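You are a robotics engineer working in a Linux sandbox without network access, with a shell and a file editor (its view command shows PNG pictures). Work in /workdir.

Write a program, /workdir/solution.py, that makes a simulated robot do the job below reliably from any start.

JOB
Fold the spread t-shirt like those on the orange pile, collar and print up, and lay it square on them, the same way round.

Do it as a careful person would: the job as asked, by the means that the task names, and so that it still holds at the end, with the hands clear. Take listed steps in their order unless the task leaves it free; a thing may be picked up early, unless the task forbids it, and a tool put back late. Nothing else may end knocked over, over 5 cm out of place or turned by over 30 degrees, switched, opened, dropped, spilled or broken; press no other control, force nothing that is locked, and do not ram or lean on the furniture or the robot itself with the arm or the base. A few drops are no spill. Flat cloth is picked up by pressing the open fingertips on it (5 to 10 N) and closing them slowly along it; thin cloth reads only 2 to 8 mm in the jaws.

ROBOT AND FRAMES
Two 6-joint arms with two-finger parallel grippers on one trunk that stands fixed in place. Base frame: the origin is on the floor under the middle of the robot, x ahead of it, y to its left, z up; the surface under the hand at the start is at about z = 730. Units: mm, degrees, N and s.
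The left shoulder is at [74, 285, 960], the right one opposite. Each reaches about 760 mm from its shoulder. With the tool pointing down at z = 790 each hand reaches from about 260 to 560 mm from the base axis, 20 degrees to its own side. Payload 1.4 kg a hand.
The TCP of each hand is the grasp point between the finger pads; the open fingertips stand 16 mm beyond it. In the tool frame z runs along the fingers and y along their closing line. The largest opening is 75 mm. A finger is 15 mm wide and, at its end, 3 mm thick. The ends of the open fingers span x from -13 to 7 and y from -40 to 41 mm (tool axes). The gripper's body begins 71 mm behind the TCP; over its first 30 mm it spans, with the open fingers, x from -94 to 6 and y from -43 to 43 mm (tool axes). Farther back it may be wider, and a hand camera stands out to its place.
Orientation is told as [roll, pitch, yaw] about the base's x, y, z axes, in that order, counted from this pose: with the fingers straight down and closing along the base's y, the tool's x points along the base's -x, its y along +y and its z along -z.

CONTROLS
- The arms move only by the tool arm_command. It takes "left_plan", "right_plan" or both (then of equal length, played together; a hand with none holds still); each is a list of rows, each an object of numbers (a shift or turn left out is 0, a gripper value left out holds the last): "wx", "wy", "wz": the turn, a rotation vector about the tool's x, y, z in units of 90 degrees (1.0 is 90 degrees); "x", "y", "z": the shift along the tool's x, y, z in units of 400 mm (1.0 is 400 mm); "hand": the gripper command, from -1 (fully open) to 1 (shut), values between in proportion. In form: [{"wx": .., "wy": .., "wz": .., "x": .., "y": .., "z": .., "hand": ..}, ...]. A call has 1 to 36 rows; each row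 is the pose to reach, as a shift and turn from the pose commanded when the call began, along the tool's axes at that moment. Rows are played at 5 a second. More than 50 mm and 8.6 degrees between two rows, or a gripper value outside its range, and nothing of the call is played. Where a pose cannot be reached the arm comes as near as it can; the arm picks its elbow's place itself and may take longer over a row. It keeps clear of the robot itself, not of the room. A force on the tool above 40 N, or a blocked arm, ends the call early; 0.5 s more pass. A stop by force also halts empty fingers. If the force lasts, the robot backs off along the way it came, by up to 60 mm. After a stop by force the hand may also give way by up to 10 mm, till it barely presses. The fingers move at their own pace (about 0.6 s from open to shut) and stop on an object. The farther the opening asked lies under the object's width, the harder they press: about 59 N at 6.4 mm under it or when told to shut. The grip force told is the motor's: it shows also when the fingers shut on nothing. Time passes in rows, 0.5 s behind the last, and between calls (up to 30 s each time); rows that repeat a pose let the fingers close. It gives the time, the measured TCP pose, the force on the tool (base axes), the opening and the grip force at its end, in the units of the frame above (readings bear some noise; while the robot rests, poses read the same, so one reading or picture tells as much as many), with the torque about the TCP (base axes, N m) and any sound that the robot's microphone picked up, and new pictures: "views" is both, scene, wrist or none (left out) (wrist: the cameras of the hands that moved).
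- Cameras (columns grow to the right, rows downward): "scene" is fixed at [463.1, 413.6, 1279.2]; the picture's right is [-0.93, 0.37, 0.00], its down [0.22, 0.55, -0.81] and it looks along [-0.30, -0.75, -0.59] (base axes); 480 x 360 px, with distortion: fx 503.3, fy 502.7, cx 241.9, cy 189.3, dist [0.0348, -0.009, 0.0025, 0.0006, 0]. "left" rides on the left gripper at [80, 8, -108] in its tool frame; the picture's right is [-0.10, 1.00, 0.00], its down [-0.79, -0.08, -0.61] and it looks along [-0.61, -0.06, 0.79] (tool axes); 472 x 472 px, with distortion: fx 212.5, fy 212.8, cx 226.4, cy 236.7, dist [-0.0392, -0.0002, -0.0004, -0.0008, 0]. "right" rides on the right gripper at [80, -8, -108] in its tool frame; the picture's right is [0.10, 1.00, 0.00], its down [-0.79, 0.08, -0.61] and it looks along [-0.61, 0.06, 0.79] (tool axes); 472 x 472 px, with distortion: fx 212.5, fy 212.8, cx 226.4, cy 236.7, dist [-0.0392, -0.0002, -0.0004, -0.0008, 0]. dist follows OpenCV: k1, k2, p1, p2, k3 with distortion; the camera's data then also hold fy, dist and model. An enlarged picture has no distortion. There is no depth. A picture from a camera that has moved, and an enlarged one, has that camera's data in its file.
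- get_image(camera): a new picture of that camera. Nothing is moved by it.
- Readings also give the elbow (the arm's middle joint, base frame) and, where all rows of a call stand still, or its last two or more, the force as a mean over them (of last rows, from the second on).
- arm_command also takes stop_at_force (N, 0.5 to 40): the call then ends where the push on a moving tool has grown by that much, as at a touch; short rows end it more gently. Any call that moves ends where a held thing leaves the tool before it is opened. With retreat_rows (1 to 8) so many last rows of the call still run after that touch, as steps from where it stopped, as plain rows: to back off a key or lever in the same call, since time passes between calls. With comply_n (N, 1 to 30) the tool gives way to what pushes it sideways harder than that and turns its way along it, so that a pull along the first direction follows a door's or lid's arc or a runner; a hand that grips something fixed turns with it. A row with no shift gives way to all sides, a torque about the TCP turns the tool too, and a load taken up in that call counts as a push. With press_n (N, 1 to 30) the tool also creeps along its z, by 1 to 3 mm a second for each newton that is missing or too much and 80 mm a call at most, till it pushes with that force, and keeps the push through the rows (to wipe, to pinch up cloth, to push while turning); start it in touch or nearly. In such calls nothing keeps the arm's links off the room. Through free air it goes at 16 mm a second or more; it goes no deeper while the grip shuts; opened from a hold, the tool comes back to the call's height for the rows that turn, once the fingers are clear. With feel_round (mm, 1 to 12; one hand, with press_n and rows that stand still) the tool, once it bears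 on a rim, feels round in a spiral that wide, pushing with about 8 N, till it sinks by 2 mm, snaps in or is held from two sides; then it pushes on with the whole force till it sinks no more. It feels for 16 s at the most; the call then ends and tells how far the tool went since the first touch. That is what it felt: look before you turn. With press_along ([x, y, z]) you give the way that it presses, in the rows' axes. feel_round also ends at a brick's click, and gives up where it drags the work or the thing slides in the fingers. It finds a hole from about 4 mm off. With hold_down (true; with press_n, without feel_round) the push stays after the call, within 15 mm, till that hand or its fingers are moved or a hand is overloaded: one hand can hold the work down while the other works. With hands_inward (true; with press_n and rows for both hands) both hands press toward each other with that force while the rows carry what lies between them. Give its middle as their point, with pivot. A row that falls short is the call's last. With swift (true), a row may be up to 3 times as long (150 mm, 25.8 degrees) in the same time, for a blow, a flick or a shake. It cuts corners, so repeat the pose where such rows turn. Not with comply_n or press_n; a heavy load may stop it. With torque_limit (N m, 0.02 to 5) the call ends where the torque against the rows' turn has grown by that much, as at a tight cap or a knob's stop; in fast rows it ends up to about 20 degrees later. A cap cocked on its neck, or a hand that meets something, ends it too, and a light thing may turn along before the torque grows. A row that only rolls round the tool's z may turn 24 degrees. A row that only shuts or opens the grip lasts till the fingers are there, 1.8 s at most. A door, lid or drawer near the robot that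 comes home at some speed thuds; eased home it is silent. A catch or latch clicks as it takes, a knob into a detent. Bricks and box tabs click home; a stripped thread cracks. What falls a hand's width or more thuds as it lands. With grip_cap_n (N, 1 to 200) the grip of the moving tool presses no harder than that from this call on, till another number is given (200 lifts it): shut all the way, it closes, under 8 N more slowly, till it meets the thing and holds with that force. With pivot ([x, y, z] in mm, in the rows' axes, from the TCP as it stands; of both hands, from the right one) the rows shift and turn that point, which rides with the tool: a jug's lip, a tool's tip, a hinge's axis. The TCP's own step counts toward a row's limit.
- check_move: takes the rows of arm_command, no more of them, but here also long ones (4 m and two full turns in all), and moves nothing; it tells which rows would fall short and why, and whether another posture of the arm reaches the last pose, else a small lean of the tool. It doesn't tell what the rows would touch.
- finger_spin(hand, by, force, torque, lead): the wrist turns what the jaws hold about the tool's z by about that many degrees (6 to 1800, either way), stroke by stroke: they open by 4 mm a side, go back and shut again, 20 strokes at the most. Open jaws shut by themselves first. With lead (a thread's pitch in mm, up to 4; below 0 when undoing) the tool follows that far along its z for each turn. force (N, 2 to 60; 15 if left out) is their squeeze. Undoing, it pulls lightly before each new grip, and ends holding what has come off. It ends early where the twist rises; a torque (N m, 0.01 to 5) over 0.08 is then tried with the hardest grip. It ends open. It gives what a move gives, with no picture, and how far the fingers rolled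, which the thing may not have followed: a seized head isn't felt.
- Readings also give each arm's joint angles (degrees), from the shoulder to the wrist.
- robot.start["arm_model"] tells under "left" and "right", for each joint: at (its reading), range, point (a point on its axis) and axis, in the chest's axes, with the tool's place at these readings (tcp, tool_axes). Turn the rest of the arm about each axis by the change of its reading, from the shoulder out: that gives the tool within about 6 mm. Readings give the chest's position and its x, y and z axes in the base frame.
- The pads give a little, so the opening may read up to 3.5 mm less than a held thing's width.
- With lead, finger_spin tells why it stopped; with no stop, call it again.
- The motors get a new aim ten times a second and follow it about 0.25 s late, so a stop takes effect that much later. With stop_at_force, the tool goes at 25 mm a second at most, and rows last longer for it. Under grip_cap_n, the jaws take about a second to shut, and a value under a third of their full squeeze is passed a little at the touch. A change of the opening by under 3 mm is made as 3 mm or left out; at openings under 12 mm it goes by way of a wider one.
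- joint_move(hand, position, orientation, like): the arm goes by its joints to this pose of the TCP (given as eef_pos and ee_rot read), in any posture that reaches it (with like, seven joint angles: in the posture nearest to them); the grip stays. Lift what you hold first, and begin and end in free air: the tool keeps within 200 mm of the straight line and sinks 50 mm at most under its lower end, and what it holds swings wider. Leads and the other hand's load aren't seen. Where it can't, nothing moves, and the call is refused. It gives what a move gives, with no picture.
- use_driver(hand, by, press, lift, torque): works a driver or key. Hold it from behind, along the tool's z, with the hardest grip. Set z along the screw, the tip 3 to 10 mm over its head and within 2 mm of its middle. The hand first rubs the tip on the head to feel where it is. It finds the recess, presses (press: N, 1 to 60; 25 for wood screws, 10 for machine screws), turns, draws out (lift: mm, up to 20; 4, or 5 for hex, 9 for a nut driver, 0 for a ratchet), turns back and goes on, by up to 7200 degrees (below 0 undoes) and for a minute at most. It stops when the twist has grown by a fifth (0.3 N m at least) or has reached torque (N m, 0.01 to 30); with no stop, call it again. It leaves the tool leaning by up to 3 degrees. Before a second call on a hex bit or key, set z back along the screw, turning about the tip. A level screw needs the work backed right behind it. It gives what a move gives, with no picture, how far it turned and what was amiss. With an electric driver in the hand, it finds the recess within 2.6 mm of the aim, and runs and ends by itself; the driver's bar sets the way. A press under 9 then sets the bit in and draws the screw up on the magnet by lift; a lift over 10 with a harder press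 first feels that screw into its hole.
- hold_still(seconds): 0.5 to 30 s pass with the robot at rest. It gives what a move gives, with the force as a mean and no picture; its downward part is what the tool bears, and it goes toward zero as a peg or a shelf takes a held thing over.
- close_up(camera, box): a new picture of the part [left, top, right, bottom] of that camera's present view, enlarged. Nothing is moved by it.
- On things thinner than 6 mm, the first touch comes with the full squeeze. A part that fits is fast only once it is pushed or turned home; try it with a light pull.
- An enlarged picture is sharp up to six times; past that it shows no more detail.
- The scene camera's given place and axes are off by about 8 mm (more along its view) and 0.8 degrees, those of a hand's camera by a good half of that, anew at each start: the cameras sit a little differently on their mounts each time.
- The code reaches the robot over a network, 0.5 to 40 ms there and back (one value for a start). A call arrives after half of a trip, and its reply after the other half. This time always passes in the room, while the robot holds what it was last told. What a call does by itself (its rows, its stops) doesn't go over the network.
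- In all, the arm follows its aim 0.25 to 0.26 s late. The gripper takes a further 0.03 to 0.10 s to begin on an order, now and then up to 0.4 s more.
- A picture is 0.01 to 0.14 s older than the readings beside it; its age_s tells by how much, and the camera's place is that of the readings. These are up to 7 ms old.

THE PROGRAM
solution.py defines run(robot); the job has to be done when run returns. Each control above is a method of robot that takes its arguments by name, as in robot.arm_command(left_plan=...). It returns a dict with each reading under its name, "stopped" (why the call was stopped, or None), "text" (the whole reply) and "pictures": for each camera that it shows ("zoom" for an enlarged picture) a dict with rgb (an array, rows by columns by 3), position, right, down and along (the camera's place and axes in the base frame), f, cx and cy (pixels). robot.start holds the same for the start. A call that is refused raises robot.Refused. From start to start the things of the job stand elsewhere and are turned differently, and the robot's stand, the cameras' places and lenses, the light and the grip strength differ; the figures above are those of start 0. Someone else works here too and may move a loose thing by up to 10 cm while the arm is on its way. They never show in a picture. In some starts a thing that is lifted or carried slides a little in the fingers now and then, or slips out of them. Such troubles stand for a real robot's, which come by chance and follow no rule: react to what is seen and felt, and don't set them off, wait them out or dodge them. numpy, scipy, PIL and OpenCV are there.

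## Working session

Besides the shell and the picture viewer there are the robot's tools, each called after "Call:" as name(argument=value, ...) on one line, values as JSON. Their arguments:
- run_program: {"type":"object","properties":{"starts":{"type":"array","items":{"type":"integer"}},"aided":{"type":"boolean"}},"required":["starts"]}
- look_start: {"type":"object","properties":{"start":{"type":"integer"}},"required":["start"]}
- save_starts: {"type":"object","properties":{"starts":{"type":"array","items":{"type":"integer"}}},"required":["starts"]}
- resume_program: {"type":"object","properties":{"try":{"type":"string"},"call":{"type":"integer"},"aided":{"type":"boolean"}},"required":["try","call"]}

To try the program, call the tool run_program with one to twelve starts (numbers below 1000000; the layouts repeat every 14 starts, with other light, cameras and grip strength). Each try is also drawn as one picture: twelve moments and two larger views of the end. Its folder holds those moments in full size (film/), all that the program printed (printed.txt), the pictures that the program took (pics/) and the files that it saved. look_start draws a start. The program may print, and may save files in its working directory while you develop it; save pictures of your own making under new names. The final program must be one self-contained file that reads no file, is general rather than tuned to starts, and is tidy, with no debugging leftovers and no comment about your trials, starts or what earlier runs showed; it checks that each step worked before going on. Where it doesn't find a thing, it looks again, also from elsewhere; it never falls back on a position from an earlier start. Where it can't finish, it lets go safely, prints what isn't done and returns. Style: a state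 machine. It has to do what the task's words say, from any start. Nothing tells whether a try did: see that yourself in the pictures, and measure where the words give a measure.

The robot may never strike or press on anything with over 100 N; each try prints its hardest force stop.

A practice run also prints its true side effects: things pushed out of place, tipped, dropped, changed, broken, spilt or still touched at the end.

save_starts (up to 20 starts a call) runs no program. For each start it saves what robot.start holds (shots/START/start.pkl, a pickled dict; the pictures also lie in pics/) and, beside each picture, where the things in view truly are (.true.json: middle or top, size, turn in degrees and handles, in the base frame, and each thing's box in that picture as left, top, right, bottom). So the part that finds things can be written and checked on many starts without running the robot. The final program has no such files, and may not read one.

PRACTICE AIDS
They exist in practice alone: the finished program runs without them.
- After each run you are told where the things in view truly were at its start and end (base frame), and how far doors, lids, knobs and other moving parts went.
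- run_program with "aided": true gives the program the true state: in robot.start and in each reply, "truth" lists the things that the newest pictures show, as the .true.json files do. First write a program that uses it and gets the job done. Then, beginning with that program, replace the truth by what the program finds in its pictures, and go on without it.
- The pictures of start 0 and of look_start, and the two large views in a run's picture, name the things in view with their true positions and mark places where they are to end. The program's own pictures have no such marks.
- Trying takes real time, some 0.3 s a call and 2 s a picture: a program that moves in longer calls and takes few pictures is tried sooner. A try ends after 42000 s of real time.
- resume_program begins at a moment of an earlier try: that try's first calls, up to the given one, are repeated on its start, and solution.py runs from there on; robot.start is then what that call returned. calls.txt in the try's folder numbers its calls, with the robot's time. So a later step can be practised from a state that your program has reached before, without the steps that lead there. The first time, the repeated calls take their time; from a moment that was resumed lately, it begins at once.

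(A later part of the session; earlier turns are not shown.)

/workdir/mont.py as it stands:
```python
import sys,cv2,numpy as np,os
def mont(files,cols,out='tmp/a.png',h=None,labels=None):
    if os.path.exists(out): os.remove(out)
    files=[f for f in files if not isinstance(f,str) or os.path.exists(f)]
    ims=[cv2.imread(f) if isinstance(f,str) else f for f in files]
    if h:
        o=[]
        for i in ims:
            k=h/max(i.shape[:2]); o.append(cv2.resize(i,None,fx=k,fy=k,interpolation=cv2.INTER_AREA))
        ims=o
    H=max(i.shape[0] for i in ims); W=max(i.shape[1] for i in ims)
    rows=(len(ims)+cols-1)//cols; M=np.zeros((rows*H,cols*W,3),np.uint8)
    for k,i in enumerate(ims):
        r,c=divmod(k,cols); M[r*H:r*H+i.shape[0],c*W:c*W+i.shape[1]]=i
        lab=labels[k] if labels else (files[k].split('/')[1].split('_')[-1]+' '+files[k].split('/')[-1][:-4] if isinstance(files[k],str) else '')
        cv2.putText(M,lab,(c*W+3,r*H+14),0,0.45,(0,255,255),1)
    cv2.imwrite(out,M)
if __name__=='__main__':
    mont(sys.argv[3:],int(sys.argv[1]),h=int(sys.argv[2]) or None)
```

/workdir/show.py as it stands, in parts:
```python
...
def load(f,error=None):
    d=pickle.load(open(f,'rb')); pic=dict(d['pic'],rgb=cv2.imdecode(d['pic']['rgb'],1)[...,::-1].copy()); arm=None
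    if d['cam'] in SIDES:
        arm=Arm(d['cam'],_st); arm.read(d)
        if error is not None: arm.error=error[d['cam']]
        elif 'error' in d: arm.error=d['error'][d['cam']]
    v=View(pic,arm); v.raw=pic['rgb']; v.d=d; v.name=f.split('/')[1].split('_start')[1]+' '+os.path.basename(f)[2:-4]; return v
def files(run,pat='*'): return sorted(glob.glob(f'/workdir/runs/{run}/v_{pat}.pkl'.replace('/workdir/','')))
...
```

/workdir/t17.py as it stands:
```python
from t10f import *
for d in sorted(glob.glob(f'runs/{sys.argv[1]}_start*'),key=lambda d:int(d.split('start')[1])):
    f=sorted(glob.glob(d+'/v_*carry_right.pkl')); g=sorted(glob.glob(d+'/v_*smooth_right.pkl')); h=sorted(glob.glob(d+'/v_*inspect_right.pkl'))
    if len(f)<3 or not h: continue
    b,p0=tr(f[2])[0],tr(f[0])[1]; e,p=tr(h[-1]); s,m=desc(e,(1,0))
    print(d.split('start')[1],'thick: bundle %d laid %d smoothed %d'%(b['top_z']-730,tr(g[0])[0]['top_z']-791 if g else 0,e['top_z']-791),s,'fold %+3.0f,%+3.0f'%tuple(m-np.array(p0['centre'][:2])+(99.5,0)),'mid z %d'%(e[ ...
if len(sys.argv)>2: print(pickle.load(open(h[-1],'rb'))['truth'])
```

```bash
cd /workdir && cat p5_job.py
```

```text
# ---------------------------------------------------------------- the job

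PILE_TOP = TABLE + 60
PILE_FORM = [187.0, 166.0, PILE_TOP - 4]
SQUARE = np.array([(-1, -1), (1, -1), (1, 1), (-1, 1)]) * 90.0
WIDTH, DEPTH = 168.0, 185.0  # of the folded shirt
FOLD = WIDTH / 2
MIDDLE = np.array([185.0, 0.0])  # of the spread shirt's weight
GYRATION = 140.0
DRAG_SPOTS = [(50, 35), (60, 100), (100, 160), (125, 195), (170, 115), (235, 115), (300, 115), (365, 115), (365, 40)]
READY_ANGLE = 42.0
FLIP_GRIPS = {"left": (368.0, FOLD + 5), "right": (60.0, FOLD + 5)}
FLIP_OPENING, EDGE_OPENING = 50.0, 48.0
WORK_Y, HEM_Y = 105.0, 100.0
HANG = (222.0, 1045.0)
LAY = [(245.0, 1022.0), (400.0, 895.0), (510.0, 785.0), (552.0, 748.0)]

# A grip on an edge: its place, the edge's outward direction, the hand's yaw, how far in it bites,
# the angle by which the outer finger dips below the inner one, and how far friction holds the hand back.
Edge = namedtuple("Edge", "uv outward yaw bite dip lag", defaults=[0.0, 0.0])
# The point of the shirt that a hand holds, and how far off the expected place that hand saw the shirt.
Hold = namedtuple("Hold", "uv offset")
SIDE_EDGES = {"left": Edge(np.array([370.0, HALF_BODY]), 90, 0, 27), "right": Edge(np.array([130.0, 221.4]), 58, -32, 30)}
SIDE_LOOP = {"left": 8.0, "right": 14.0}  # cloth taken up by the fold's round

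# Yaw, tilt and roll that keep the hands apart while they hold both shoulders.
WAITING = (-15, 42, -15)
RISING = {"left": (-25, 33, -10), "right": (30, 14, 22)}
ALOFT = {"left": (5, 15, -33), "right": (18, 24, 30)}
LANDING = {"left": (3, 20, -30), "right": (20, 28, 30)}
# The shoulders' way, as distance from the hem and height: the draw, on to the top of the arc, and down.
DRAW, ARC_UP, ARC_DOWN, LANDED = (292, 110), [(185, 110), (140, 112)], [(95, 98), (62, 62)], (36, 20)
PIVOT = 185.0  # the fold's distance from the hem
CORNER, CORNER_BITE, CORNER_THICKNESS, SPREAD = 7.0, 22.0, 1.5, 10.0
LEFT_CORNER, LEFT_GRIP = (20.0, 7.0), (135, -135, 22, 3, 10)
BITE_ROLL, BITE_SLIDE, BITE_DEPTH, BITE_CLEARANCE = 40.0, 32.0, 18.0, 4.0
LIFTING = [(25, 25, 40)]
CARRYING = [((-105, -160), 35, 0.1, 35), ((-125, -50), 50, 0.55, 18), ((-80, 0), 112, 0.95, -10), ((-20, 0), 140, 1, -15)]
LAYING = [(124, 85, -10), (59, 55, 12), (20, 26, 35), (0, 18, 40)]
# Smoothing strokes: where on the laid shirt each begins, and its direction.
STROKES = [((125, 10), 90), ((125, -10), -90), ((65, 14), 100), ((65, -14), -100)]
STROKE_OPENING, STROKE_HEIGHT, STROKE_FORCE, STROKE_ROLL = 15.0, 6.0, 5.0, 8.0

SURVEY_SPOTS = [(440, 30), (490, 110), (400, -50)]
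PILE_SPOTS = [(360, -420), (460, -320), (330, -550)]
MOST_DRAGS, MOST_SETBACKS = 8, 5

# The form that each state works on, its nominal sizes, and the directions in which it may lie.
FORMS = {"shift": (spread_shape, [], range(-180, 180, 6)),
         "side": (flipped_shape, [FOLD] * 2, range(60, 121, 6)),
         "halve": (strip_shape, [FOLD] * 4, range(60, 121, 6)),
         "carry": (folded_shape, [DEPTH, WIDTH, CLOTH + 12], range(-204, -59, 6))}
LEFT_TO_DO = {"survey": "the shirt is not folded", "shift": "the shirt is not folded", "flip": "the shirt is not folded",
              "side": "the shirt is only partly folded", "halve": "the shirt is only partly folded",
              "carry": "the shirt is not on the pile", "smooth": "the shirt is not smoothed", "inspect": "the shirt does not lie square on the pile"}


def attitude(yaw, skew, tilt, roll):
    return tool(yaw + skew, 0, roll) @ turn([0, -tilt, 0])


def dragged(pose, spots, moves, steps=8):
    """Middle and direction of the spread shirt after a fingertip has dragged each spot by each move."""
    finger, middle = np.array(spots, float), np.tile(place(pose, MIDDLE), (len(spots), 1))
    angle, step = np.full(len(spots), pose[2]), moves / steps
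    for _ in range(steps):
        arm = finger - middle
        spin = (arm[:, 0] * step[:, 1] - arm[:, 1] * step[:, 0]) / (GYRATION ** 2 + (arm ** 2).sum(1))
        c, s = np.cos(spin), np.sin(spin)
        finger = finger + step
        middle = finger - np.c_[c * arm[:, 0] - s * arm[:, 1], s * arm[:, 0] + c * arm[:, 1]]
        angle = angle + np.degrees(spin)
    return middle, angle


def find_folded(view, form):
    """The folded shirt of about this form that a view shows print up, or None; the print tells which end is which."""
    pose = search([view], *folded_shape(np.r_[0, 0, 0, form]), range(0, 360, 10), 6.0)[0]
    middle = place(pose, (form[0] / 2, 0))
    ink = view.ink(middle, form[2])
    if ink is None:
        return None
    angle = wrap(pose[2] + 90 * np.round(wrap(bearing(ink - middle) - pose[2]) / 90))
    return np.r_[middle - heading(angle) * form[0] / 2, angle, form]


class Job:
    """The state machine: each state is a method that returns the name of the next."""

    def __init__(self, robot):
        self.hands = Hands(robot)
        self.arms = self.hands.arms
        self.first = self.hands.views(robot.start)
        self.shape, self.shirt = spread_shape, None
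        self.pile = self.pile_middle = None
        self.drags, self.setbacks = 0, []

    def step(self, state):
        """Carry out one state; trouble leads to recover, and too much of it to give_up."""
        try:
            return getattr(self, state)()
        except (Trouble, self.hands.robot.Refused) as trouble:
            print(f"{state}: {trouble}")
            self.note("TROUBLE", trouble)
            self.setbacks.append(state)
            if state == "give_up":
                return None
            return "recover" if len(self.setbacks) < MOST_SETBACKS else "give_up"

    def note(self, *things):
        pass

    def note_look(self, *cameras):
        pass

    def note_pile(self):
        pass

    # ------------------------------------------------------------ seeing

    def look_at(self, sights):
        """Pictures from each hand's (point, yaw, distance)."""
        poses = {side: self.arms[side].viewing(*sight) for side, sight in sights.items()}
        self.hands.go(poses, dict.fromkeys(poses, OPEN), rest=1)
        return self.hands.look(*poses)

    def overview(self, middle, distance=400.0):
        x, y = np.clip(middle, (380, -60), (500, 120))
        return self.look_at({"left": (at((x, y + 150), CLOTH), -10, distance),
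                             "right": (at((x, y - 150), CLOTH), 10, distance)}) + self.hands.look("scene")

    def without_pile(self, views):
        for view in views:
            for z in (TABLE, PILE_TOP):
                view.ignore(self.pile_middle + SQUARE, z)
        return views

    def outline(self, shirt=None):
        return self.shape(self.shirt if shirt is None else shirt)

    def middle(self):
        polygon = self.outline()[0]
        return (polygon.min(0) + polygon.max(0)) / 2

    def locate(self, views, spread, swing=18):
        """Find the shirt in the form that it should have by now, and measure that form."""
        guess = self.shirt.copy()
        if likeness(views, *self.outline()) < 0.6:
            form = self.outline(np.r_[0, 0, 0, guess[3:]])
            guess[:3] = search(views, *form, guess[2] + np.arange(-swing, swing + 1, 6))[0]
        shirt = fit(self.shape, guess, spread, views, rough=20.0)[0]
        like = likeness(views, *self.outline(shirt))
        self.note("located", shirt, like, likeness(views, *self.outline()))
        if like < 0.6:
            raise Trouble("the shirt does not look as it should")
        self.shirt = shirt

    def track(self, view):
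        """The shirt's pose as one hand's camera sees it from close by, leaving out what the other hand holds up."""
        form = self.shirt[3:]
        self.without_pile([view])
        for arm in self.arms.values():
            if arm.holds:
                view.ignore(place(np.r_[arm.tip[:2], self.shirt[2]], SQUARE), CLOTH)
        pose = fit(lambda p: self.shape(np.r_[p, form]), self.shirt[:3], (7, 7, 1.5), [view])[0]
        like = likeness([view], *self.outline(np.r_[pose, form]), reach=280)
        self.note("tracked", view.arm.side, pose - self.shirt[:3], like)
        if like < 0.45:
            raise Trouble("the shirt has been moved")
        return np.r_[pose, form]

    def pile_view(self, middle, second=False):
        return self.look_at({"right": (at(middle, PILE_TOP), *((-50, 270) if second else (0, 340)))})[0]

    def find_pile(self):
        """Measure the pile's top shirt, looking first where the pile was last seen."""
        for spot in ([] if self.pile is None else [self.pile_middle]) + PILE_SPOTS:
            views = [self.pile_view(spot)]
            views[0].ignore(*self.outline())
            guess = find_folded(views[0], PILE_FORM)
            if guess is None:
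                continue
            views.append(self.pile_view(place(guess, (guess[3] / 2, 0)), second=True))
            views[1].ignore(*self.outline())
            pile = fit(folded_shape, guess, [20, 20, 10, 10, 10, 2], views)[0]
            self.note("pile", pile, likeness(views, *folded_shape(pile)))
            if likeness(views, *folded_shape(pile)) > 0.75:
                self.pile, self.pile_middle = pile, place(pile, (pile[3] / 2, 0))
                return
        raise Trouble("the pile is not to be seen")

    def find_hem(self, hem):
        """The frame at the middle of the hem, as the left hand sees it while the shoulders hang over it."""
        def end(p):
            return place(p, [(-300, -p[3]), (0, -p[3]), (0, p[3]), (-300, p[3])]), CLOTH + 6

        view, half = self.hands.look("left")[0], self.shirt[[4, 6]].mean()
        view.keep_edges(place(hem, [(-120, -half - 45), (50, -half - 45), (50, half + 45), (-120, half + 45)]), CLOTH)
        found, _, agree = fit(end, np.r_[hem, half], [15, 18, 4, 3], [view], rough=20.0)
        self.note("hem", found[:3], found[:3] - hem, agree, len(view.edge))
        return found[:3] if agree[0] > 0.7 else hem

    # ------------------------------------------------------------ handling

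    def approach(self, side, pose):
        p, R = pose
        return [self.arms[side].holding(p + R @ FINGERTIP + UP * lift, R) for lift in (HOVER + 40, HOVER)]

    def hover(self, poses):
        """Bring the open hands over these poses; returns each one's picture."""
        if not all(poses.values()):
            raise Trouble("the shirt lies out of reach")
        self.hands.move({side: self.approach(side, pose) for side, pose in poses.items()}, dict.fromkeys(poses, OPEN), rest=1)
        return dict(zip(poses, self.hands.look(*poses)))

    def pinch(self, poses, opening, slides):
        """Press the fingertips on the cloth and close them along it, each hand sliding as told meanwhile.

        Returns where the fingertips' middle lay before.
        """
        self.hands.go({side: raised(pose, 48) for side, pose in poses.items()}, dict.fromkeys(poses, opening))
        self.hands.press(poses, PINCH_FORCE)
        like = max(likeness([view], *self.outline(), reach=280) for view in self.without_pile(self.hands.look(*poses)))
        self.note("pressed", like)
        if like < 0.4:
            raise Trouble("the shirt has been moved")
        before = {side: self.arms[side].tip[:2] for side in poses}
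        shares = np.linspace(0, 1, 6)[1:]
        self.hands.slide({side: np.outer(shares, at(slides[side], 0)) for side in poses},
                         dict.fromkeys(poses, opening * (1 - shares)))
        self.hands.grip(dict.fromkeys(poses, SHUT))
        self.note_look(*poses)
        return before

    def check_hold(self, sides, complaint="the cloth slipped from the fingers"):
        if not all(self.arms[side].holds for side in sides):
            raise Trouble(complaint)

    def sweep_in(self, edges):
        """Pinch the cloth at its edge: one finger bears on it, the other sweeps the edge in from the table."""
        def poses_at(points):
            return {side: self.arms[side].touching(at(points[side] + outward[side] * (EDGE_OPENING / 2 - edge.bite), CLOTH),
                                                   wrap(self.shirt[2] + edge.yaw),
                                                   roll=edge.dip * np.sign(wrap(edge.yaw - edge.outward)))
                    for side, edge in edges.items()}

        outward = {side: heading(self.shirt[2] + edge.outward) for side, edge in edges.items()}
        points = {side: place(self.shirt, edge.uv) for side, edge in edges.items()}
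        poses, offsets = poses_at(points), {}
        for side, view in self.hover(poses).items():
            point = place(self.track(view), edges[side].uv)
            offsets[side] = point - points[side]
            points[side] = point + outward[side] * (view.border(point, outward[side], CLOTH) or 0)
        poses = {side: pose or poses[side] for side, pose in poses_at(points).items()}
        middles = self.pinch(poses, EDGE_OPENING, {side: -outward[side] * (EDGE_OPENING / 2 + edge.lag) for side, edge in edges.items()})
        return {side: Hold(local(self.shirt, middles[side] - outward[side] * EDGE_OPENING / 2 - offsets[side]), offsets[side])
                for side in edges}

    def take_edges(self, edges, thickness):
        """Take these edges; a hand that has caught less than this thickness of cloth tries again."""
        holds = self.sweep_in(edges)
        for more in (3, 6):
            again = {side: edge._replace(bite=edge.bite + more, dip=3, lag=10 + more) for side, edge in edges.items()
                     if self.arms[side].opening < thickness}
            if again:
                self.note("again", *again)
                self.hands.grip(dict.fromkeys(again, EDGE_OPENING))
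                self.hands.go({side: raised(self.arms[side].goal, 40) for side in again}, step=25.0)
                holds.update(self.sweep_in(again))
        self.check_hold(edges, "the fingers did not catch the cloth")
        return holds

    def take_shoulders(self):
        """Take the strip by both shoulders: the left hand first, which then leans back to make room for the right."""
        left = self.arms["left"]
        self.hands.go({"right": PARK["right"]})
        holds = self.take_edges({"left": Edge(np.array([LEFT_CORNER[0], self.shirt[5] - LEFT_CORNER[1]]), *LEFT_GRIP)}, CORNER_THICKNESS)
        self.hands.go({"left": left.holding(left.tip + UP * 14, attitude(self.shirt[2] - 90, *WAITING))})
        holds.update(self.take_edges({"right": Edge(np.array([20.0, CORNER - self.shirt[3]]), 220, -50, CORNER_BITE)},
                                     CORNER_THICKNESS))
        return holds

    def release(self, opening, sweep=(0, 0), lift=0.0):
        """Let go with both hands, brush over what was pinched so that it falls flat, and rise."""
        self.check_hold(SIDES)
        self.note_look(*SIDES, "scene")
        self.hands.grip(dict.fromkeys(SIDES, opening))
        goals = {side: arm.goal for side, arm in self.arms.items()}
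        self.hands.move({side: [self.arms[side].holding(p + R @ FINGERTIP + at(np.multiply(sweep, share), z), R)
< truncated lines 291-313 >
..., R) for (side, (p, R)), inward in zip(poses.items(), (-10, 10))}
        return self.hands.possible({side: self.approach(side, pose) + [pose] for side, pose in closer.items()})

    def bite(self):
        """Slide one finger under the fold of the halved shirt and close the other on it from above."""
        arm, yaw, out = self.arms["right"], self.shirt[2] + 90, heading(self.shirt[2])
        across = tool(yaw, 0, BITE_ROLL)[:, 1] * OPEN / 2
        pose = arm.touching(at(place(self.shirt, (self.shirt[3] + 15, 0)), TABLE + 1) + across, yaw, roll=BITE_ROLL)
        self.track(self.hover({"right": pose})["right"])
        self.hands.go({"right": raised(pose, 45)})
        self.hands.press({"right": pose}, 3.0)
        skimming = raised(pose, arm.tip[2] - (pose[0] + pose[1] @ FINGERTIP)[2] + BITE_CLEARANCE)
        self.hands.go({"right": raised(skimming, 12)})
        self.hands.go({"right": skimming})
        self.note_look("right")
        self.hands.go({"right": (skimming[0] - at(out, 0) * BITE_SLIDE, skimming[1])}, step=12.0)
        shares = np.linspace(0, 1, 7)[1:]
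        p, R = arm.goal
        self.hands.send({"right": arm.aims([(p - across * (1, 1, 0.75) * share, R) for share in shares])},
                        {"right": OPEN * (1 - shares)})
        self.hands.grip({"right": SHUT})
        self.note_look("right")
        arm.goal = arm.pose
        self.check_hold(["right"], "the fingers did not catch the fold")

    def stroke(self, uv, direction):
        """Smooth the laid shirt: one finger holds it down while the other, a little higher, brushes outward."""
        arm, direction = self.arms["right"], (self.pile[2] + direction) % 360
        sign = 1 if direction < 180 else -1
        p, R = arm.touching(at(place(self.pile, uv), PILE_TOP + STROKE_HEIGHT), direction % 180 - 90, roll=sign * STROKE_ROLL)
        widths = np.linspace(STROKE_OPENING, OPEN, 7)[1:]
        self.hands.go({"right": raised((p, R), 55)}, {"right": STROKE_OPENING})
        self.hands.press({"right": (p, R)}, STROKE_FORCE)
        self.hands.slide({"right": [sign * R[:, 1] * (width - STROKE_OPENING) / 2 for width in widths]}, {"right": widths})
        self.hands.go({"right": raised(arm.goal, 55)}, step=28.0)

    def let_go(self):
        """Set down what is held, open the hands and take them up and apart."""
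        def move_tips(shifts):
            self.hands.go({side: self.arms[side].holding(self.arms[side].tip + shift, self.arms[side].goal[1])
                           for side, shift in shifts.items()}, step=25.0)

        def drop(tip):
            over_pile = self.pile is not None and np.linalg.norm(tip[:2] - self.pile_middle) < 190
            return UP * min((PILE_TOP if over_pile else TABLE) + 30 - tip[2], 3)

        holding = {side: drop(arm.tip) for side, arm in self.arms.items() if arm.opening < 10}
        if holding:
            move_tips(holding)
            self.hands.grip(dict.fromkeys(holding, 40.0))
        for level, apart in ((TABLE + 70, 0), (PILE_TOP + 110, 50)):
            move_tips({side: (0, sign * apart, max(level - self.arms[side].tip[2], 0)) for side, sign in zip(SIDES, (1, -1))})
        self.hands.reset()
        self.hands.go(PARK, dict.fromkeys(SIDES, OPEN))

    # ------------------------------------------------------------ states

    def survey(self):
        first, self.first = self.first, []
        for spot in SURVEY_SPOTS:
            views = self.overview(spot)
            pose = search(views, mirrored(PATTERN), CLOTH, range(-180, 180, 6))[0]
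            self.shirt, _, agree = fit(spread_shape, pose, [40, 40, 10], views, rough=20.0)
            self.note("spread", self.shirt, agree, likeness(views, *self.outline()))
            if likeness(views, *self.outline()) > 0.5:
                break
        else:
            raise Trouble("no spread shirt is to be seen")
        x, y = np.clip(place(self.shirt, MIDDLE), (380, -60), (480, 120))
        views += self.look_at({"left": (at((x, y + 130), CLOTH), -70, 340), "right": (at((x, y - 130), CLOTH), 70, 340)})
        views += self.look_at({"left": (at((x + 60, y + 150), CLOTH), 35, 280),
                               "right": (at((x - 40, y - 150), CLOTH), -30, 280)})
        self.shirt, errors, agree = fit(spread_shape, self.shirt, [40, 40, 10], first + views, learn=True)
        self.note("calibrated", self.shirt, agree, *errors.values())
        if any(share < 0.6 for share, view in zip(agree, first + views) if view.arm and len(view.edge) > 60):
            raise Trouble("the pictures of the shirt do not agree")
        for arm, error in errors.items():
            arm.error = error
            arm.goal = arm.pose
        self.find_pile()
        return "shift"

    def shift(self):
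        self.locate(self.without_pile(self.overview(self.middle())), [40, 40, 10], swing=60)
        if self.ready_to_flip():
            return "flip"
        middle = place(self.shirt, MIDDLE)
        goal = np.array([np.clip(middle[0], 445, 470), max(np.clip(middle[1], 0, 100), self.pile_middle[1] + 360)])
        spots = np.array([(u, v * sign) for u, v in DRAG_SPOTS for sign in (1, -1)], float)
        moves = np.array([heading(a) * d for a in range(0, 360, 10) for d in range(40, 281, 20)])
        uv, move = np.repeat(spots, len(moves), 0), np.tile(moves, (len(spots), 1))
        xy = place(self.shirt, uv)
        ends, angles = dragged(self.shirt, xy, move)
        length = np.linalg.norm(move, axis=1)
        pushing = ((mirrored(PATTERN)[:, None] - uv) * local(np.r_[0, 0, self.shirt[2]], move)).sum(2).max(0) / length
        cost = ((((ends - goal) / [18, 45]) ** 2).sum(1) + (wrap(angles - READY_ANGLE) / 7) ** 2
                + (length / 120) ** 2 + (pushing / 90) ** 2)
        self.drags += 1
        for k in np.argsort(cost)[:400 if self.drags <= MOST_DRAGS else 0]:
            for side, arm in self.arms.items():
                yaw = bearing(xy[k] + move[k] / 2 - arm.base[:2])
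                route = [arm.touching(at(xy[k] + move[k] * share, CLOTH), yaw, 34) for share in (0, 0.5, 1)]
                if all(route) and min(p[0] for p, _ in route) > 265:
                    self.note("drag", side, uv[k], move[k], ends[k], angles[k], cost[k])
                    self.drag(side, route)
                    self.shirt = np.r_[place(np.r_[ends[k], angles[k]], -MIDDLE), angles[k]]
                    return "shift"
        raise Trouble("the shirt cannot be slid within reach")

    def flip(self):
        poses = self.flip_poses(dict.fromkeys(SIDES, self.shirt))
        closer = self.flip_poses({side: self.track(view) for side, view in self.hover(poses).items()})
        self.pinch({side: closer[side] or poses[side] for side in SIDES}, FLIP_OPENING, dict.fromkeys(SIDES, (0, 0)))
        self.check_hold(SIDES, "the fingers did not catch the cloth")
        left, right = (self.arms[side].tip[:2] for side in SIDES)
        middle, angle, half = (left + right) / 2, bearing(left - right), np.linalg.norm(left - right) / 2 + 1.5

        def follow(stations, **pace):
            self.hands.move({side: [self.arms[side].holding(at(xy + sign * half * heading(yaw), z), tool(yaw))
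                                    for xy, z, yaw in stations] for side, sign in zip(SIDES, (1, -1))}, **pace)
            self.check_hold(SIDES)

        hang = np.array([HANG[0], WORK_Y])
        follow([(middle, 790, angle)], step=25.0)
        follow([(middle + (hang - middle) * share, z, angle + (90 - angle) * spun)
                for share, z, spun in ((0, 900, 0.2), (0.2, 1000, 0.6), (0.5, HANG[1], 0.9), (1, HANG[1], 1))], step=32.0, rest=2)
        self.note_look("scene")
        follow([(np.array([x, WORK_Y]), z, 90) for x, z in LAY], step=27.0)
        self.release(45.0, lift=10.0)
        self.shape = flipped_shape
        self.shirt = np.array([LAY[-1][0] + 27 - FOLD, WORK_Y - 215, 90, FOLD, FOLD])
        return "side"

    def side(self):
        self.locate(self.without_pile(self.overview((400, self.middle()[1]))), [30, 30, 8, 15, 15])
        top, bottom = WIDTH - self.shirt[3], WIDTH - 4 - self.shirt[4]
        holds = self.take_edges(SIDE_EDGES, 1.0)
        self.shirt[:2] += np.mean([self.arms[side].tip[:2] - place(self.shirt, uv) - offset
                                   for side, (uv, offset) in holds.items()], axis=0)
        routes = {}
        for side, edge in SIDE_EDGES.items():
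            u, v = edge.uv - heading(edge.outward) * edge.bite
            fold = top + (bottom - top) * u / LENGTH + SIDE_LOOP[side]
            routes[side] = [self.arms[side].holding(
                at(place(self.shirt, (u, fold + (v - fold) * np.cos(a))), CLOTH + 14 * a / np.pi + max(v - fold, 35) * 0.75 * np.sin(a)),
                tool(self.shirt[2] + edge.yaw * np.cos(a))) for a in np.radians([40, 65, 90, 115, 140, 160, 180])]
        self.hands.move(routes, step=25.0)
        self.release(36.0, heading(self.shirt[2] - 90) * 40)
        self.shape, self.shirt = strip_shape, np.r_[self.shirt, top, bottom]
        return "halve"

    def halve(self):
        self.locate(self.without_pile(self.overview(self.middle())), [20, 20, 5, 8, 8, 20, 20])
        top, bottom = (self.shirt[5:7] - self.shirt[3:5]) / 2
        width = self.shirt[3:7].sum() / 2
        holds = self.take_shoulders()
        self.note("grips", *[x for hold in holds.values() for x in hold])
        (shoulders, _), common = np.mean(list(holds.values()), axis=0)
        line = np.r_[place(self.shirt, (0, top)), self.shirt[2] + np.degrees((bottom - top) / LENGTH)]
        draw = LENGTH - (HEM_Y - line[1]) / heading(line[2])[1]
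        hem = np.r_[place(line, (LENGTH - draw, 0)), line[2]]

        def station(side, back, height, attitudes):
            """A hand that holds the cloth nearer to the collar keeps farther from the fold, so that both sides are taut."""
            (u, v), offset = holds[side]
            back, height = (back, height) + unit(np.array([back - PIVOT, height])) * (shoulders - u)
            across = v - top + np.sign(v - top) * SPREAD
            return self.arms[side].holding(at(place(hem, (-back, across)) + offset - common, CLOTH + height),
                                           attitude(hem[2] - 90, *attitudes[side]))

        def follow(stations, **pace):
            self.hands.move({side: [station(side, *point) for point in stations] for side in SIDES}, step=25.0, **pace)
            self.check_hold(SIDES)

        lifted = LENGTH - draw - shoulders + 15
        follow([(lifted, 35, RISING), ((lifted + DRAW[0]) / 2, DRAW[1] * 0.7, ALOFT), (*DRAW, ALOFT), (*DRAW, ALOFT)]
               + [(*point, ALOFT) for point in ARC_UP], rest=1)
        hem = self.find_hem(hem)
        follow([(*point, ALOFT) for point in ARC_DOWN] + [(*LANDED, LANDING)])
        self.release(36.0, heading(hem[2]) * 15, 25.0)
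        self.shape = folded_shape
        self.shirt = np.r_[hem[:2], hem[2] - 180, DEPTH, width + 4, CLOTH + 12]
        self.hands.go({"left": self.arms["left"].holding(self.arms["left"].tip + (0, 150, 60), tool(-10))})
        self.hands.go({"left": PARK["left"]})
        return "carry"

    def carry(self):
        self.find_pile()
        views = [view for yaw, ahead in ((0, 0), (45, 40))
                 for view in self.look_at({"right": (at(place(self.shirt, (DEPTH / 2 + ahead, 0)), CLOTH), yaw, 290)})]
        self.locate(self.without_pile(views), [20, 20, 5, 12, 8, 1])
        self.bite()
        arm = self.arms["right"]
        start, yaw, spin = arm.tip[:2], self.shirt[2] + 90, wrap(self.pile[2] - self.shirt[2])
        out = heading(self.shirt[2])
        self.note("bite", *((self.shirt[3], 0) + local(self.shirt, start) * (-1, 1)))
        end = self.pile[3] - BITE_DEPTH
        route = ([(start + out * along, z, 0, roll) for along, z, roll in LIFTING]
                 + [(place(self.pile, uv), *rest) for uv, *rest in CARRYING])
        self.hands.move({"right": [arm.holding(at(xy, TABLE + z), tool(yaw + spin * share, 0, roll)) for xy, z, share, roll in route]},
                        step=28.0, rest=1)
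        self.check_hold(["right"])
        self.note_look("right", "scene")

        def laying(short, z, most):
            tip = at(place(self.pile, (end - short, 0)), PILE_TOP + z)
            for roll in np.arange(most, -36, -5):
                R = tool(yaw + spin, 0, roll)
                if arm.clears(tip - R @ FINGERTIP, R):
                    break
            return arm.holding(tip, R)

        self.hands.move({"right": [laying(*point) for point in LAYING[:-2]]}, step=20.0)
        self.note_look("right", "scene")
        self.hands.move({"right": [laying(*point) for point in LAYING[-2:]]}, step=20.0)
        self.note_look("right")
        self.hands.grip({"right": 40.0})
        p, R = arm.goal
        back = p + R @ FINGERTIP - R[:, 2] * 40 + at(heading(self.pile[2]), 0) * 8
        self.hands.move({"right": [arm.holding(back, R), arm.holding(back + UP * 90, R)]}, step=20.0)
        return "smooth"

    def smooth(self):
        self.note_pile()
        for stroke in STROKES:
            self.stroke(*stroke)
        return "inspect"

    def inspect(self):
        views = [self.pile_view(self.pile_middle), self.pile_view(self.pile_middle, second=True)]
        self.hands.go(PARK)
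        self.note_look("scene")
        guess = find_folded(views[0], [*self.pile[3:5], PILE_TOP + 12])
        if guess is None:
            print("Not done: no print shows on top of the pile")
            return None
        laid = fit(folded_shape, guess, [20, 20, 8, 15, 15, 1], views, rough=20.0)[0]
        self.note("laid", laid - self.pile, likeness(views, *folded_shape(laid)))
        return None

    def recover(self):
        """Let go, see what form the shirt is in, and go on from there."""
        self.let_go()
        if self.pile is None:
            return "survey"
        for spot in SURVEY_SPOTS:
            views, found = self.without_pile(self.overview(spot)), []
            for state, (shape, sizes, angles) in FORMS.items():
                shirt = np.r_[search(views, *shape(np.r_[0, 0, 0, sizes]), angles)[0], sizes]
                shirt = fit(shape, shirt, [20, 20, 6] + [8] * len(sizes), views, rough=20.0)[0]
                found.append((likeness(views, *shape(shirt)), state, shape, shirt))
            self.note("forms", *[(state, round(like, 2)) for like, state, _, _ in found])
            like, state, shape, shirt = max(found, key=lambda entry: entry[0])
            if like > 0.75:
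                self.shape, self.shirt = shape, shirt
                return state
        return "inspect" if {"carry", "inspect"} & set(self.setbacks) else "give_up"

    def give_up(self):
        print("Not done:", next(LEFT_TO_DO[state] for state in reversed(self.setbacks) if state in LEFT_TO_DO))
        self.let_go()
        return None


def run(robot):
    job, state = Job(robot), "survey"
    while state:
        state = job.step(state)
```

```bash
cd /workdir && sed -n 285,318p p5_job.py; cat t10.py; cat t13.py; cat t19.py; cat stage.py; cat show.py; ls runs | tail -30
```

```text
        """Let go with both hands, brush over what was pinched so that it falls flat, and rise."""
        self.check_hold(SIDES)
        self.note_look(*SIDES, "scene")
        self.hands.grip(dict.fromkeys(SIDES, opening))
        goals = {side: arm.goal for side, arm in self.arms.items()}
        self.hands.move({side: [self.arms[side].holding(p + R @ FINGERTIP + at(np.multiply(sweep, share), z), R)
                                for share, z in ((0.5, lift), (1, lift), (1.1, 35), (0.5, 110))]
                         for side, (p, R) in goals.items()}, step=28.0)

    def drag(self, side, route):
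        other = SIDES[side == "left"]
        self.hands.go({side: raised(route[0], HOVER), other: PARK[other]}, {side: SHUT})
        self.hands.press({side: route[0]}, 4.0)
        arm = self.arms[side]
        depth = arm.told[0][2] - arm.nudged(*route[0], -arm.error[:6])[0][2]
        told = [arm.nudged(*raised(pose, depth), -arm.error[:6]) for pose in route[1:]]
        self.hands.send(subdivide({side: arm.told}, {side: told}, 22.0, 7.5))
        arm.goal = route[-1]
        self.hands.go({side: raised(route[-1], HOVER)}, step=35.0)

    def flip_poses(self, shirts):
        return {side: self.arms[side].touching(at(place(shirt, FLIP_GRIPS[side]), CLOTH), wrap(shirt[2]))
                for side, shirt in shirts.items()}

    def ready_to_flip(self):
        poses = self.flip_poses(dict.fromkeys(SIDES, self.shirt))
        if not all(poses.values()) or gap(self.arms, poses) < 45 or any(R[2, 2] > -0.92 for _, R in poses.values()):
            return False
        closer = {side: (p + (0, inward, 0), R) for (side, (p, R)), inward in zip(poses.items(), (-10, 10))}
        return self.hands.possible({side: self.approach(side, pose) + [pose] for side, pose in closer.items()})

    def bite(self):
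        """Slide one finger under the fold of the halved shirt and close the other on it from above."""
        arm, yaw, out = self.arms["right"], self.shirt[2] + 90, heading(self.shirt[2])
# per start: bundle before the bite and shirt at the end, from the truth kept with the pictures
import sys,re,pickle,glob,numpy as np
run=sys.argv[1]
def tr(f):
    T=pickle.load(open(f,'rb')).get('truth',[]); s=[t for t in T if 'neck' in t]; p=[t for t in T if 'size' in t]
    return (s[0] if s else None),(max(p,key=lambda t:t['centre'][2]) if p else None)
def desc(t,ax):
    c=np.array(t['corners'])[:,:2]; hem=np.array(t['own_corners'])[:2,:2].mean(0); a=np.array(ax,float); b=np.array([-a[1],a[0]])
    o=np.argsort(c@a); back,front=c[o[:2]],c[o[2:]]; back=back[np.argsort(back@b)]; front=front[np.argsort(front@b)]
    d=back[1]-back[0]; ang=np.degrees(np.arctan2(-d@a,d@b)); r=np.radians(ang); a2=np.cos(r)*a+np.sin(r)*b; b2=np.array([-a2[1],a2[0]]); m=back.mean(0)
    n=np.array(t['neck'][:2])-m
    return 'ang%+3.0f w %3.0f/%3.0f len %3.0f/%3.0f neck %3.0f,%+3.0f hem %3.0f,%+3.0f'%(ang,np.linalg.norm(d),(front[1]-front[0])@b2,*((front-m)@a2),n@a2,n@b2,(hem-m)@a2,(hem-m)@b2),m
for d in sorted(glob.glob(f'runs/{run}_start*'),key=lambda d:int(d.split('start')[1])):
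    f=sorted(glob.glob(d+'/v_*carry_right.pkl')); g=sorted(glob.glob(d+'/v_*smooth_right.pkl')+glob.glob(d+'/v_*inspect_right.pkl')); L=open(d+'/log.txt').read()
    if len(f)<3: continue
    b,p0=tr(f[2])[0],tr(f[0])[1]; line='%2s B %s'%(d.split('start')[1],desc(b,(0,1))[0])
    m=re.search(r'> bite (\S+) (\S+)',L)
    if m: line+=' bite %3.0f,%+3.0f'%tuple(map(float,m.groups()))
    if g:
        e,p=tr(g[0]); s,m=desc(e,(1,0)); line+=' | E %s fold %+3.0f,%+3.0f top %d pile%+d'%(s,*(m-np.array(p0['centre'][:2])+(99.5,0)),e['top_z'],p['centre'][0]-p0['centre'][0] if p else 0)
    print(line)
# pile views before / during / after smoothing
from show import *
run=sys.argv[1]; ims=[];lab=[]; res=float(sys.argv[2])
for s in sys.argv[3:] or range(12):
    fs=files(f'{run}_start{s}','*smooth_right')+files(f'{run}_start{s}','*inspect_right')
    if not fs: continue
    T=[t for t in pickle.load(open(files(f'{run}_start{s}','*carry_right')[0],'rb')).get('truth',[]) if 'size' in t]
    for f in (fs[0],fs[-2]):
        v=load(f); pc=np.array(T[0]['centre'][:2])
        im=top([v],808,pc[0]-140,pc[0]+140,pc[1]-135,pc[1]+135,res)
        c=pc; cv2.rectangle(im,(int((pc[1]+135-c[1]-90)/res),int((pc[0]+140-c[0]-99.5)/res)),(int((pc[1]+135-c[1]+90)/res),int((pc[0]+140-c[0]+99.5)/res)),(255,255,0))
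        ims.append(im); lab.append(str(s))
mont(ims,6,labels=lab)
from t10f import *
import re
for run in sys.argv[1:]:
  for d in sorted(glob.glob(f'runs/{run}_start*'),key=lambda d:int(d.split('start')[1])):
    f=sorted(glob.glob(d+'/v_*carry_right.pkl')); sc=sorted(glob.glob(d+'/v_*carry_scene.pkl')); g=sorted(glob.glob(d+'/v_*smooth_right.pkl'))
    if not g or len(sc)<2: continue
    p0=tr(f[0])[1]; y=p0['centre'][1]; out=d.split('start')[1]
    L=open(d+'/log.txt').read(); loc=np.array(re.findall(r'> located \[(.*?)\]',L)[-1].split(),float); pile=np.array(re.findall(r'> pile \[(.*?)\]',L)[-1].split(),float)
    out+=' bundle ang true %s seen %+3.0f | pile seen ang %+.1f y %+3.0f x %+3.0f'%(desc(tr(f[2])[0],(0,1))[0][3:6],loc[2]+90,(pile[2]%360)-180,pile[1]-y+np.sin(np.radians(pile[2]))*94,pile[0]-94-p0['centre'][0])
    for x in (sc[-2],sc[-1],g[0]):
        t=tr(x)[0]
        if t: out+=' | hem y%+3.0f neck y%+3.0f mid%+3.0f'%(np.mean(t['own_corners'][:2],0)[1]-y,t['neck'][1]-y,t['centre'][1]-y)
    print(out,desc(tr(g[0])[0],(1,0))[0][:6])
# stage.py RUN STATE [res] [starts]: overhead picture from the overview taken in STATE
from show import *
import re
run,state=sys.argv[1:3]; res=float(sys.argv[3]) if len(sys.argv)>3 else 1.3
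ims=[];lab=[]
for d in sorted(glob.glob(f'runs/{run}_start*'),key=lambda d:int(d.split('start')[1])):
    if len(sys.argv)>4 and d.split('start')[1] not in sys.argv[4:]: continue
    fs=files(d[5:],'*_'+state+'_*')
    if not fs: continue
    if state=='inspect':
        v=load([f for f in fs if 'right' in f][0]); T=[t for t in v.d.get('truth',[]) if 'size' in t]
        pc=np.array(T[0]['centre'][:2]) if T else v.ground(np.array([[0,-.45,1]]),800)[0]
        im=top([v],805,pc[0]-160,pc[0]+150,pc[1]-150,pc[1]+150,res)
        c=pc+[-8,-4]; cv2.rectangle(im,(int((pc[1]+150-c[1]-84)/res),int((pc[0]+150-c[0]-94)/res)),(int((pc[1]+150-c[1]+84)/res),int((pc[0]+150-c[0]+94)/res)),(255,255,0))
    elif state=='carry':
        im=top([load(fs[2])],742,350,620,-100,190,res)
    else:
        k=[i for i in range(len(fs)-2) if 'left' in fs[i] and 'right' in fs[i+1] and 'scene' in fs[i+2]]
        k=k[-1] if state=='shift' else k[0]
        vs=[load(f) for f in fs[k:k+2]]
        box={'shift':(180,740,-230,400),'side':(220,640,-200,320),'halve':(340,600,-180,290),'carry':(340,620,-110,190),'drape':(330,640,-200,320)}[state]
        im=top(vs,738,*box,res)
    ims.append(im); lab.append(d.split('start')[1])
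mont(ims,max(1,min(len(ims),1300//ims[0].shape[1])),labels=lab)
import pickle,glob,sys,os,cv2,numpy as np
from core import *
from mont import mont
np.set_printoptions(precision=1,suppress=True,linewidth=200)
_st=pickle.load(open('/workdir/shots/0/start.pkl','rb'))
def load(f,error=None):
    d=pickle.load(open(f,'rb')); pic=dict(d['pic'],rgb=cv2.imdecode(d['pic']['rgb'],1)[...,::-1].copy()); arm=None
    if d['cam'] in SIDES:
        arm=Arm(d['cam'],_st); arm.read(d)
        if error is not None: arm.error=error[d['cam']]
        elif 'error' in d: arm.error=d['error'][d['cam']]
    v=View(pic,arm); v.raw=pic['rgb']; v.d=d; v.name=f.split('/')[1].split('_start')[1]+' '+os.path.basename(f)[2:-4]; return v
def files(run,pat='*'): return sorted(glob.glob(f'/workdir/runs/{run}/v_{pat}.pkl'.replace('/workdir/','')))
def draw(v,shapes=(),edges=True):
    im=v.raw[...,::-1].copy()
    if edges and len(v.edge):
        for p in v.pixels(v.ground(v.edge,733),733): cv2.circle(im,(int(round(p[0])),int(round(p[1]))),1,(0,255,0),-1)
    for poly,z in shapes:
        pts=np.vstack([np.linspace(a,b,12) for a,b in zip(poly,np.roll(poly,-1,0))]); px=v.pixels(pts,z)
        for a,b in zip(px[:-1],px[1:]):
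            if a[0]!=-9 and b[0]!=-9: cv2.line(im,tuple(np.round(a).astype(int).tolist()),tuple(np.round(b).astype(int).tolist()),(255,255,0),1)
    return im
def top(views,z,x0,x1,y0,y1,res=1.0):
    """orthophoto, +x up, +y left; each point from the view that sees it most steeply"""
    xy=np.stack(np.meshgrid(np.arange(x1,x0,-res),np.arange(y1,y0,-res),indexing='ij'),-1).astype(float)
    out=np.zeros(xy.shape[:2]+(3,),np.uint8); best=np.full(xy.shape[:2],1e9)
    for v in views:
        px=v.pixels(xy,z); im=cv2.remap(v.raw,px[...,0],px[...,1],cv2.INTER_LINEAR); seen=cv2.remap(1-v.hidden,px[...,0],px[...,1],cv2.INTER_NEAREST)>0
        d=np.linalg.norm(xy-v.camera()[0][:2],axis=2); m=seen&(d<best); out[m]=im[m][:,::-1]; best[m]=d[m]
    return out
if __name__=='__main__':
    vs=[load(f) for a in sys.argv[3:] for f in files(*a.split(':'))]
    mont([v.raw[...,::-1] for v in vs],int(sys.argv[1]),h=int(sys.argv[2]) or None,labels=[v.name for v in vs])
021_start49
021_start50
021_start51
021_start52
021_start53
021_start54
022_start30
022_start46
022_start49
022_start53
022_start54
022_start56
022_start57
022_start59
022_start61
022_start62
022_start64
022_start65
023_start30
023_start46
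023_start49
023_start53
023_start56
023_start57
023_start61
023_start73
023_start76
023_start78
023_start79
023_start80
```

```bash
cd /workdir && python t10.py 023; python t17.py 023; python t19.py 023; python t13.py 023 1.25 30 46 49 53 56 57 61 73 76 78 79 80
```

```text
46 B ang+11 w 170/168 len 179/188 neck 170, -3 hem 180, -8 bite  20, +3 | E ang +2 w 161/168 len 192/198 neck 159, +1 hem 194, -5 fold +10, -2 top 829 pile-1
49 B ang +2 w 160/159 len 166/185 neck 160, +5 hem 170,-15 bite  18, +3 | E ang +8 w 160/166 len 177/198 neck 158, -7 hem 185,-25 fold  +2, -2 top 835 pile+0
53 B ang +8 w 178/161 len 166/175 neck 164, -2 hem 163, -6 bite  18, +3 | E ang +3 w 168/164 len 184/194 neck 160, +6 hem 183, -4 fold  +2, -5 top 832 pile+0
56 B ang +4 w 172/165 len 177/186 neck 164,-10 hem 177, -9 bite  20, +4 | E ang +7 w 165/165 len 188/198 neck 150,-13 hem 190,-12 fold +12, +2 top 830 pile-5
57 B ang +2 w 168/153 len 173/179 neck 163, +9 hem 158, +4 bite  19, +2 | E ang +6 w 166/152 len 181/196 neck 144, +3 hem 176, -6 fold  +8, +0 top 838 pile+0
61 B ang +3 w 172/165 len 185/179 neck 160, +3 hem 175, +9 bite  18, +3 | E ang +6 w 166/163 len 194/195 neck 153, +3 hem 189, +7 fold  +4, +2 top 839 pile+0
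73 B ang +8 w 172/169 len 168/177 neck 171,+12 hem 170, -2 bite  19, +3 | E ang +5 w 159/169 len 173/189 neck 160, +2 hem 176,-11 fold +10, +2 top 831 pile+0
76 B ang+19 w 169/157 len 153/171 neck  87, +8 hem 159,-16 bite  20, +2 | E ang +7 w 162/160 len 167/176 neck 169, +8 hem 169,-12 fold +10, +0 top 833 pile+0
78 B ang +9 w 159/158 len 172/183 neck 152, -0 hem 175, -9 bite  18, -1 | E ang +3 w 153/158 len 188/193 neck 158, -6 hem 187,-10 fold  +5, -2 top 829 pile+0
79 B ang +8 w 173/163 len 175/183 neck 164,-12 hem 175,-12 bite  19, +4 | E ang +0 w 166/159 len 188/194 neck 158, -3 hem 185,-12 fold  +3, +6 top 828 pile+0
80 B ang +3 w 164/157 len 176/173 neck 162,+14 hem 168, +4 bite  19, +2 | E ang+12 w 167/153 len 186/189 neck 149, +7 hem 181, -5 fold +16, -6 top 837 pile+0
46 thick: bundle 44 laid 38 smoothed 33 ang +2 w 162/167 len 192/199 neck 157, +3 hem 194, -6 fold +10, -2 mid z 11 pile [-1. -1.  0.]
49 thick: bundle 47 laid 44 smoothed 38 ang +6 w 162/167 len 178/196 neck 155,-10 hem 184,-22 fold  +2, -2 mid z 12 pile [0. 0. 0.]
53 thick: bundle 43 laid 41 smoothed 36 ang +4 w 169/165 len 186/199 neck 160,+13 hem 187, -5 fold  -2, -6 mid z 11 pile [0. 0. 0.]
56 thick: bundle 42 laid 39 smoothed 36 ang +7 w 166/165 len 189/198 neck 149,-14 hem 191,-11 fold +10, +2 mid z 11 pile [-5.  0.  0.]
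57 thick: bundle 53 laid 47 smoothed 39 ang +5 w 169/152 len 186/203 neck 148, +9 hem 181, -9 fold  +0, +5 mid z 12 pile [-1.  2.  0.]
61 thick: bundle 49 laid 48 smoothed 43 ang +8 w 167/164 len 193/200 neck 154, +7 hem 191, +2 fold  +2, +2 mid z 11 pile [0. 0. 0.]
73 thick: bundle 42 laid 40 smoothed 37 ang +6 w 159/169 len 172/192 neck 158, +2 hem 176,-12 fold  +8, +1 mid z 12 pile [0. 0. 0.]
76 thick: bundle 61 laid 42 smoothed 37 ang +7 w 165/160 len 166/177 neck 165,+10 hem 168,-12 fold  +8, +1 mid z 12 pile [0. 0. 0.]
78 thick: bundle 61 laid 38 smoothed 35 ang +3 w 156/156 len 187/194 neck 158, -3 hem 187,-10 fold  +4, +0 mid z 12 pile [0. 0. 0.]
79 thick: bundle 38 laid 37 smoothed 35 ang +0 w 167/161 len 189/194 neck 157, -2 hem 186,-12 fold  +2, +6 mid z 11 pile 
80 thick: bundle 51 laid 46 smoothed 39 ang+12 w 170/153 len 185/190 neck 149,+11 hem 183, -6 fold +14, -5 mid z 12 pile [0. 0. 0.]
46 bundle ang true +11 seen +11 | pile seen ang -0.1 y -16 x -12 | hem y +8 neck y +9 mid +5 | hem y -1 neck y +7 mid +5 | hem y +0 neck y +4 mid +3 ang +2
49 bundle ang true  +2 seen  +4 | pile seen ang +1.3 y  +4 x +11 | hem y+10 neck y+24 mid +9 | hem y -2 neck y+12 mid +7 | hem y -4 neck y+11 mid +5 ang +8
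53 bundle ang true  +8 seen  +7 | pile seen ang +0.2 y  -1 x  -3 | hem y +6 neck y +9 mid +0 | hem y -3 neck y +8 mid +1 | hem y +1 neck y+10 mid +1 ang +3
56 bundle ang true  +4 seen  +5 | pile seen ang -0.3 y  -8 x  -2 | hem y +4 neck y +0 mid +2 | hem y +8 neck y +5 mid+10 | hem y+13 neck y +7 mid+12 ang +7
57 bundle ang true  +2 seen  +3 | pile seen ang -0.2 y  -0 x  +1 | hem y +8 neck y+10 mid +4 | hem y+10 neck y+13 mid +7 | hem y+12 neck y+17 mid +6 ang +6
61 bundle ang true  +3 seen  +4 | pile seen ang -0.2 y -12 x  -4 | hem y+24 neck y+17 mid +9 | hem y+24 neck y+19 mid+11 | hem y+30 neck y+22 mid+14 ang +6
73 bundle ang true  +8 seen +10 | pile seen ang +0.2 y -10 x  -7 | hem y +5 neck y+18 mid +6 | hem y +4 neck y+13 mid +5 | hem y +6 neck y+18 mid +5 ang +5
76 bundle ang true +19 seen +18 | pile seen ang -0.1 y  -6 x  -9 | hem y +9 neck y+18 mid+12 | hem y +6 neck y+27 mid+12 | hem y +8 neck y+28 mid+12 ang +7
78 bundle ang true  +9 seen +11 | pile seen ang +0.2 y  -8 x  -1 | hem y -4 neck y +1 mid +0 | hem y -6 neck y -2 mid +2 | hem y +0 neck y +2 mid +2 ang +3
79 bundle ang true  +8 seen +10 | pile seen ang +0.9 y  +5 x  -0 | hem y +1 neck y +3 mid +6 | hem y -4 neck y +1 mid +6 | hem y -5 neck y +4 mid +5 ang +0
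80 bundle ang true  +3 seen  +8 | pile seen ang +0.7 y  +6 x +12 | hem y+23 neck y+27 mid+11 | hem y+18 neck y+29 mid+11 | hem y+27 neck y+32 mid+12 ang+12
```

View /workdir/tmp/a.png

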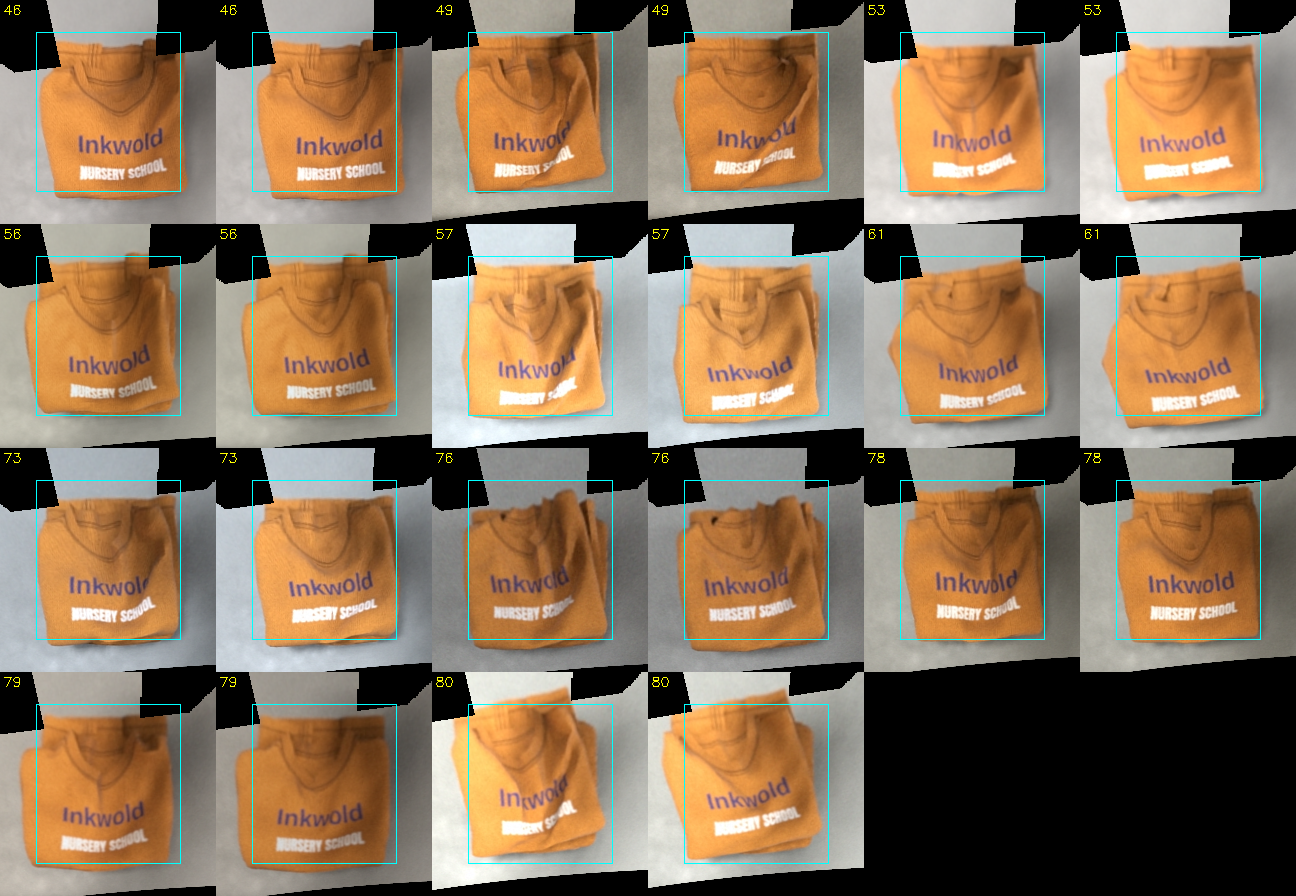

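```bash
cd /workdir && ls runs/023_start80/ | grep carry; cat > t20.py <<'E'
from show import *
run=sys.argv[1]; ims=[];lab=[]
for s in sys.argv[2:]:
    f=files(f'{run}_start{s}','*carry_right'); 
    for x in [f[0]]+f[-3:]:
        v=load(x); ims.append(v.raw[:330,:,::-1]); lab.append(v.name)
mont(ims,4,h=230,labels=lab)
E
python t20.py 023 80 61 79 46
```

```text
state_07_carry.pkl
v_053_carry_right.pkl
v_054_carry_right.pkl
v_055_carry_right.pkl
v_056_carry_right.pkl
v_057_carry_right.pkl
v_058_carry_right.pkl
v_059_carry_right.pkl
v_060_carry_right.pkl
v_061_carry_scene.pkl
v_062_carry_right.pkl
v_063_carry_scene.pkl
v_064_carry_right.pkl
```

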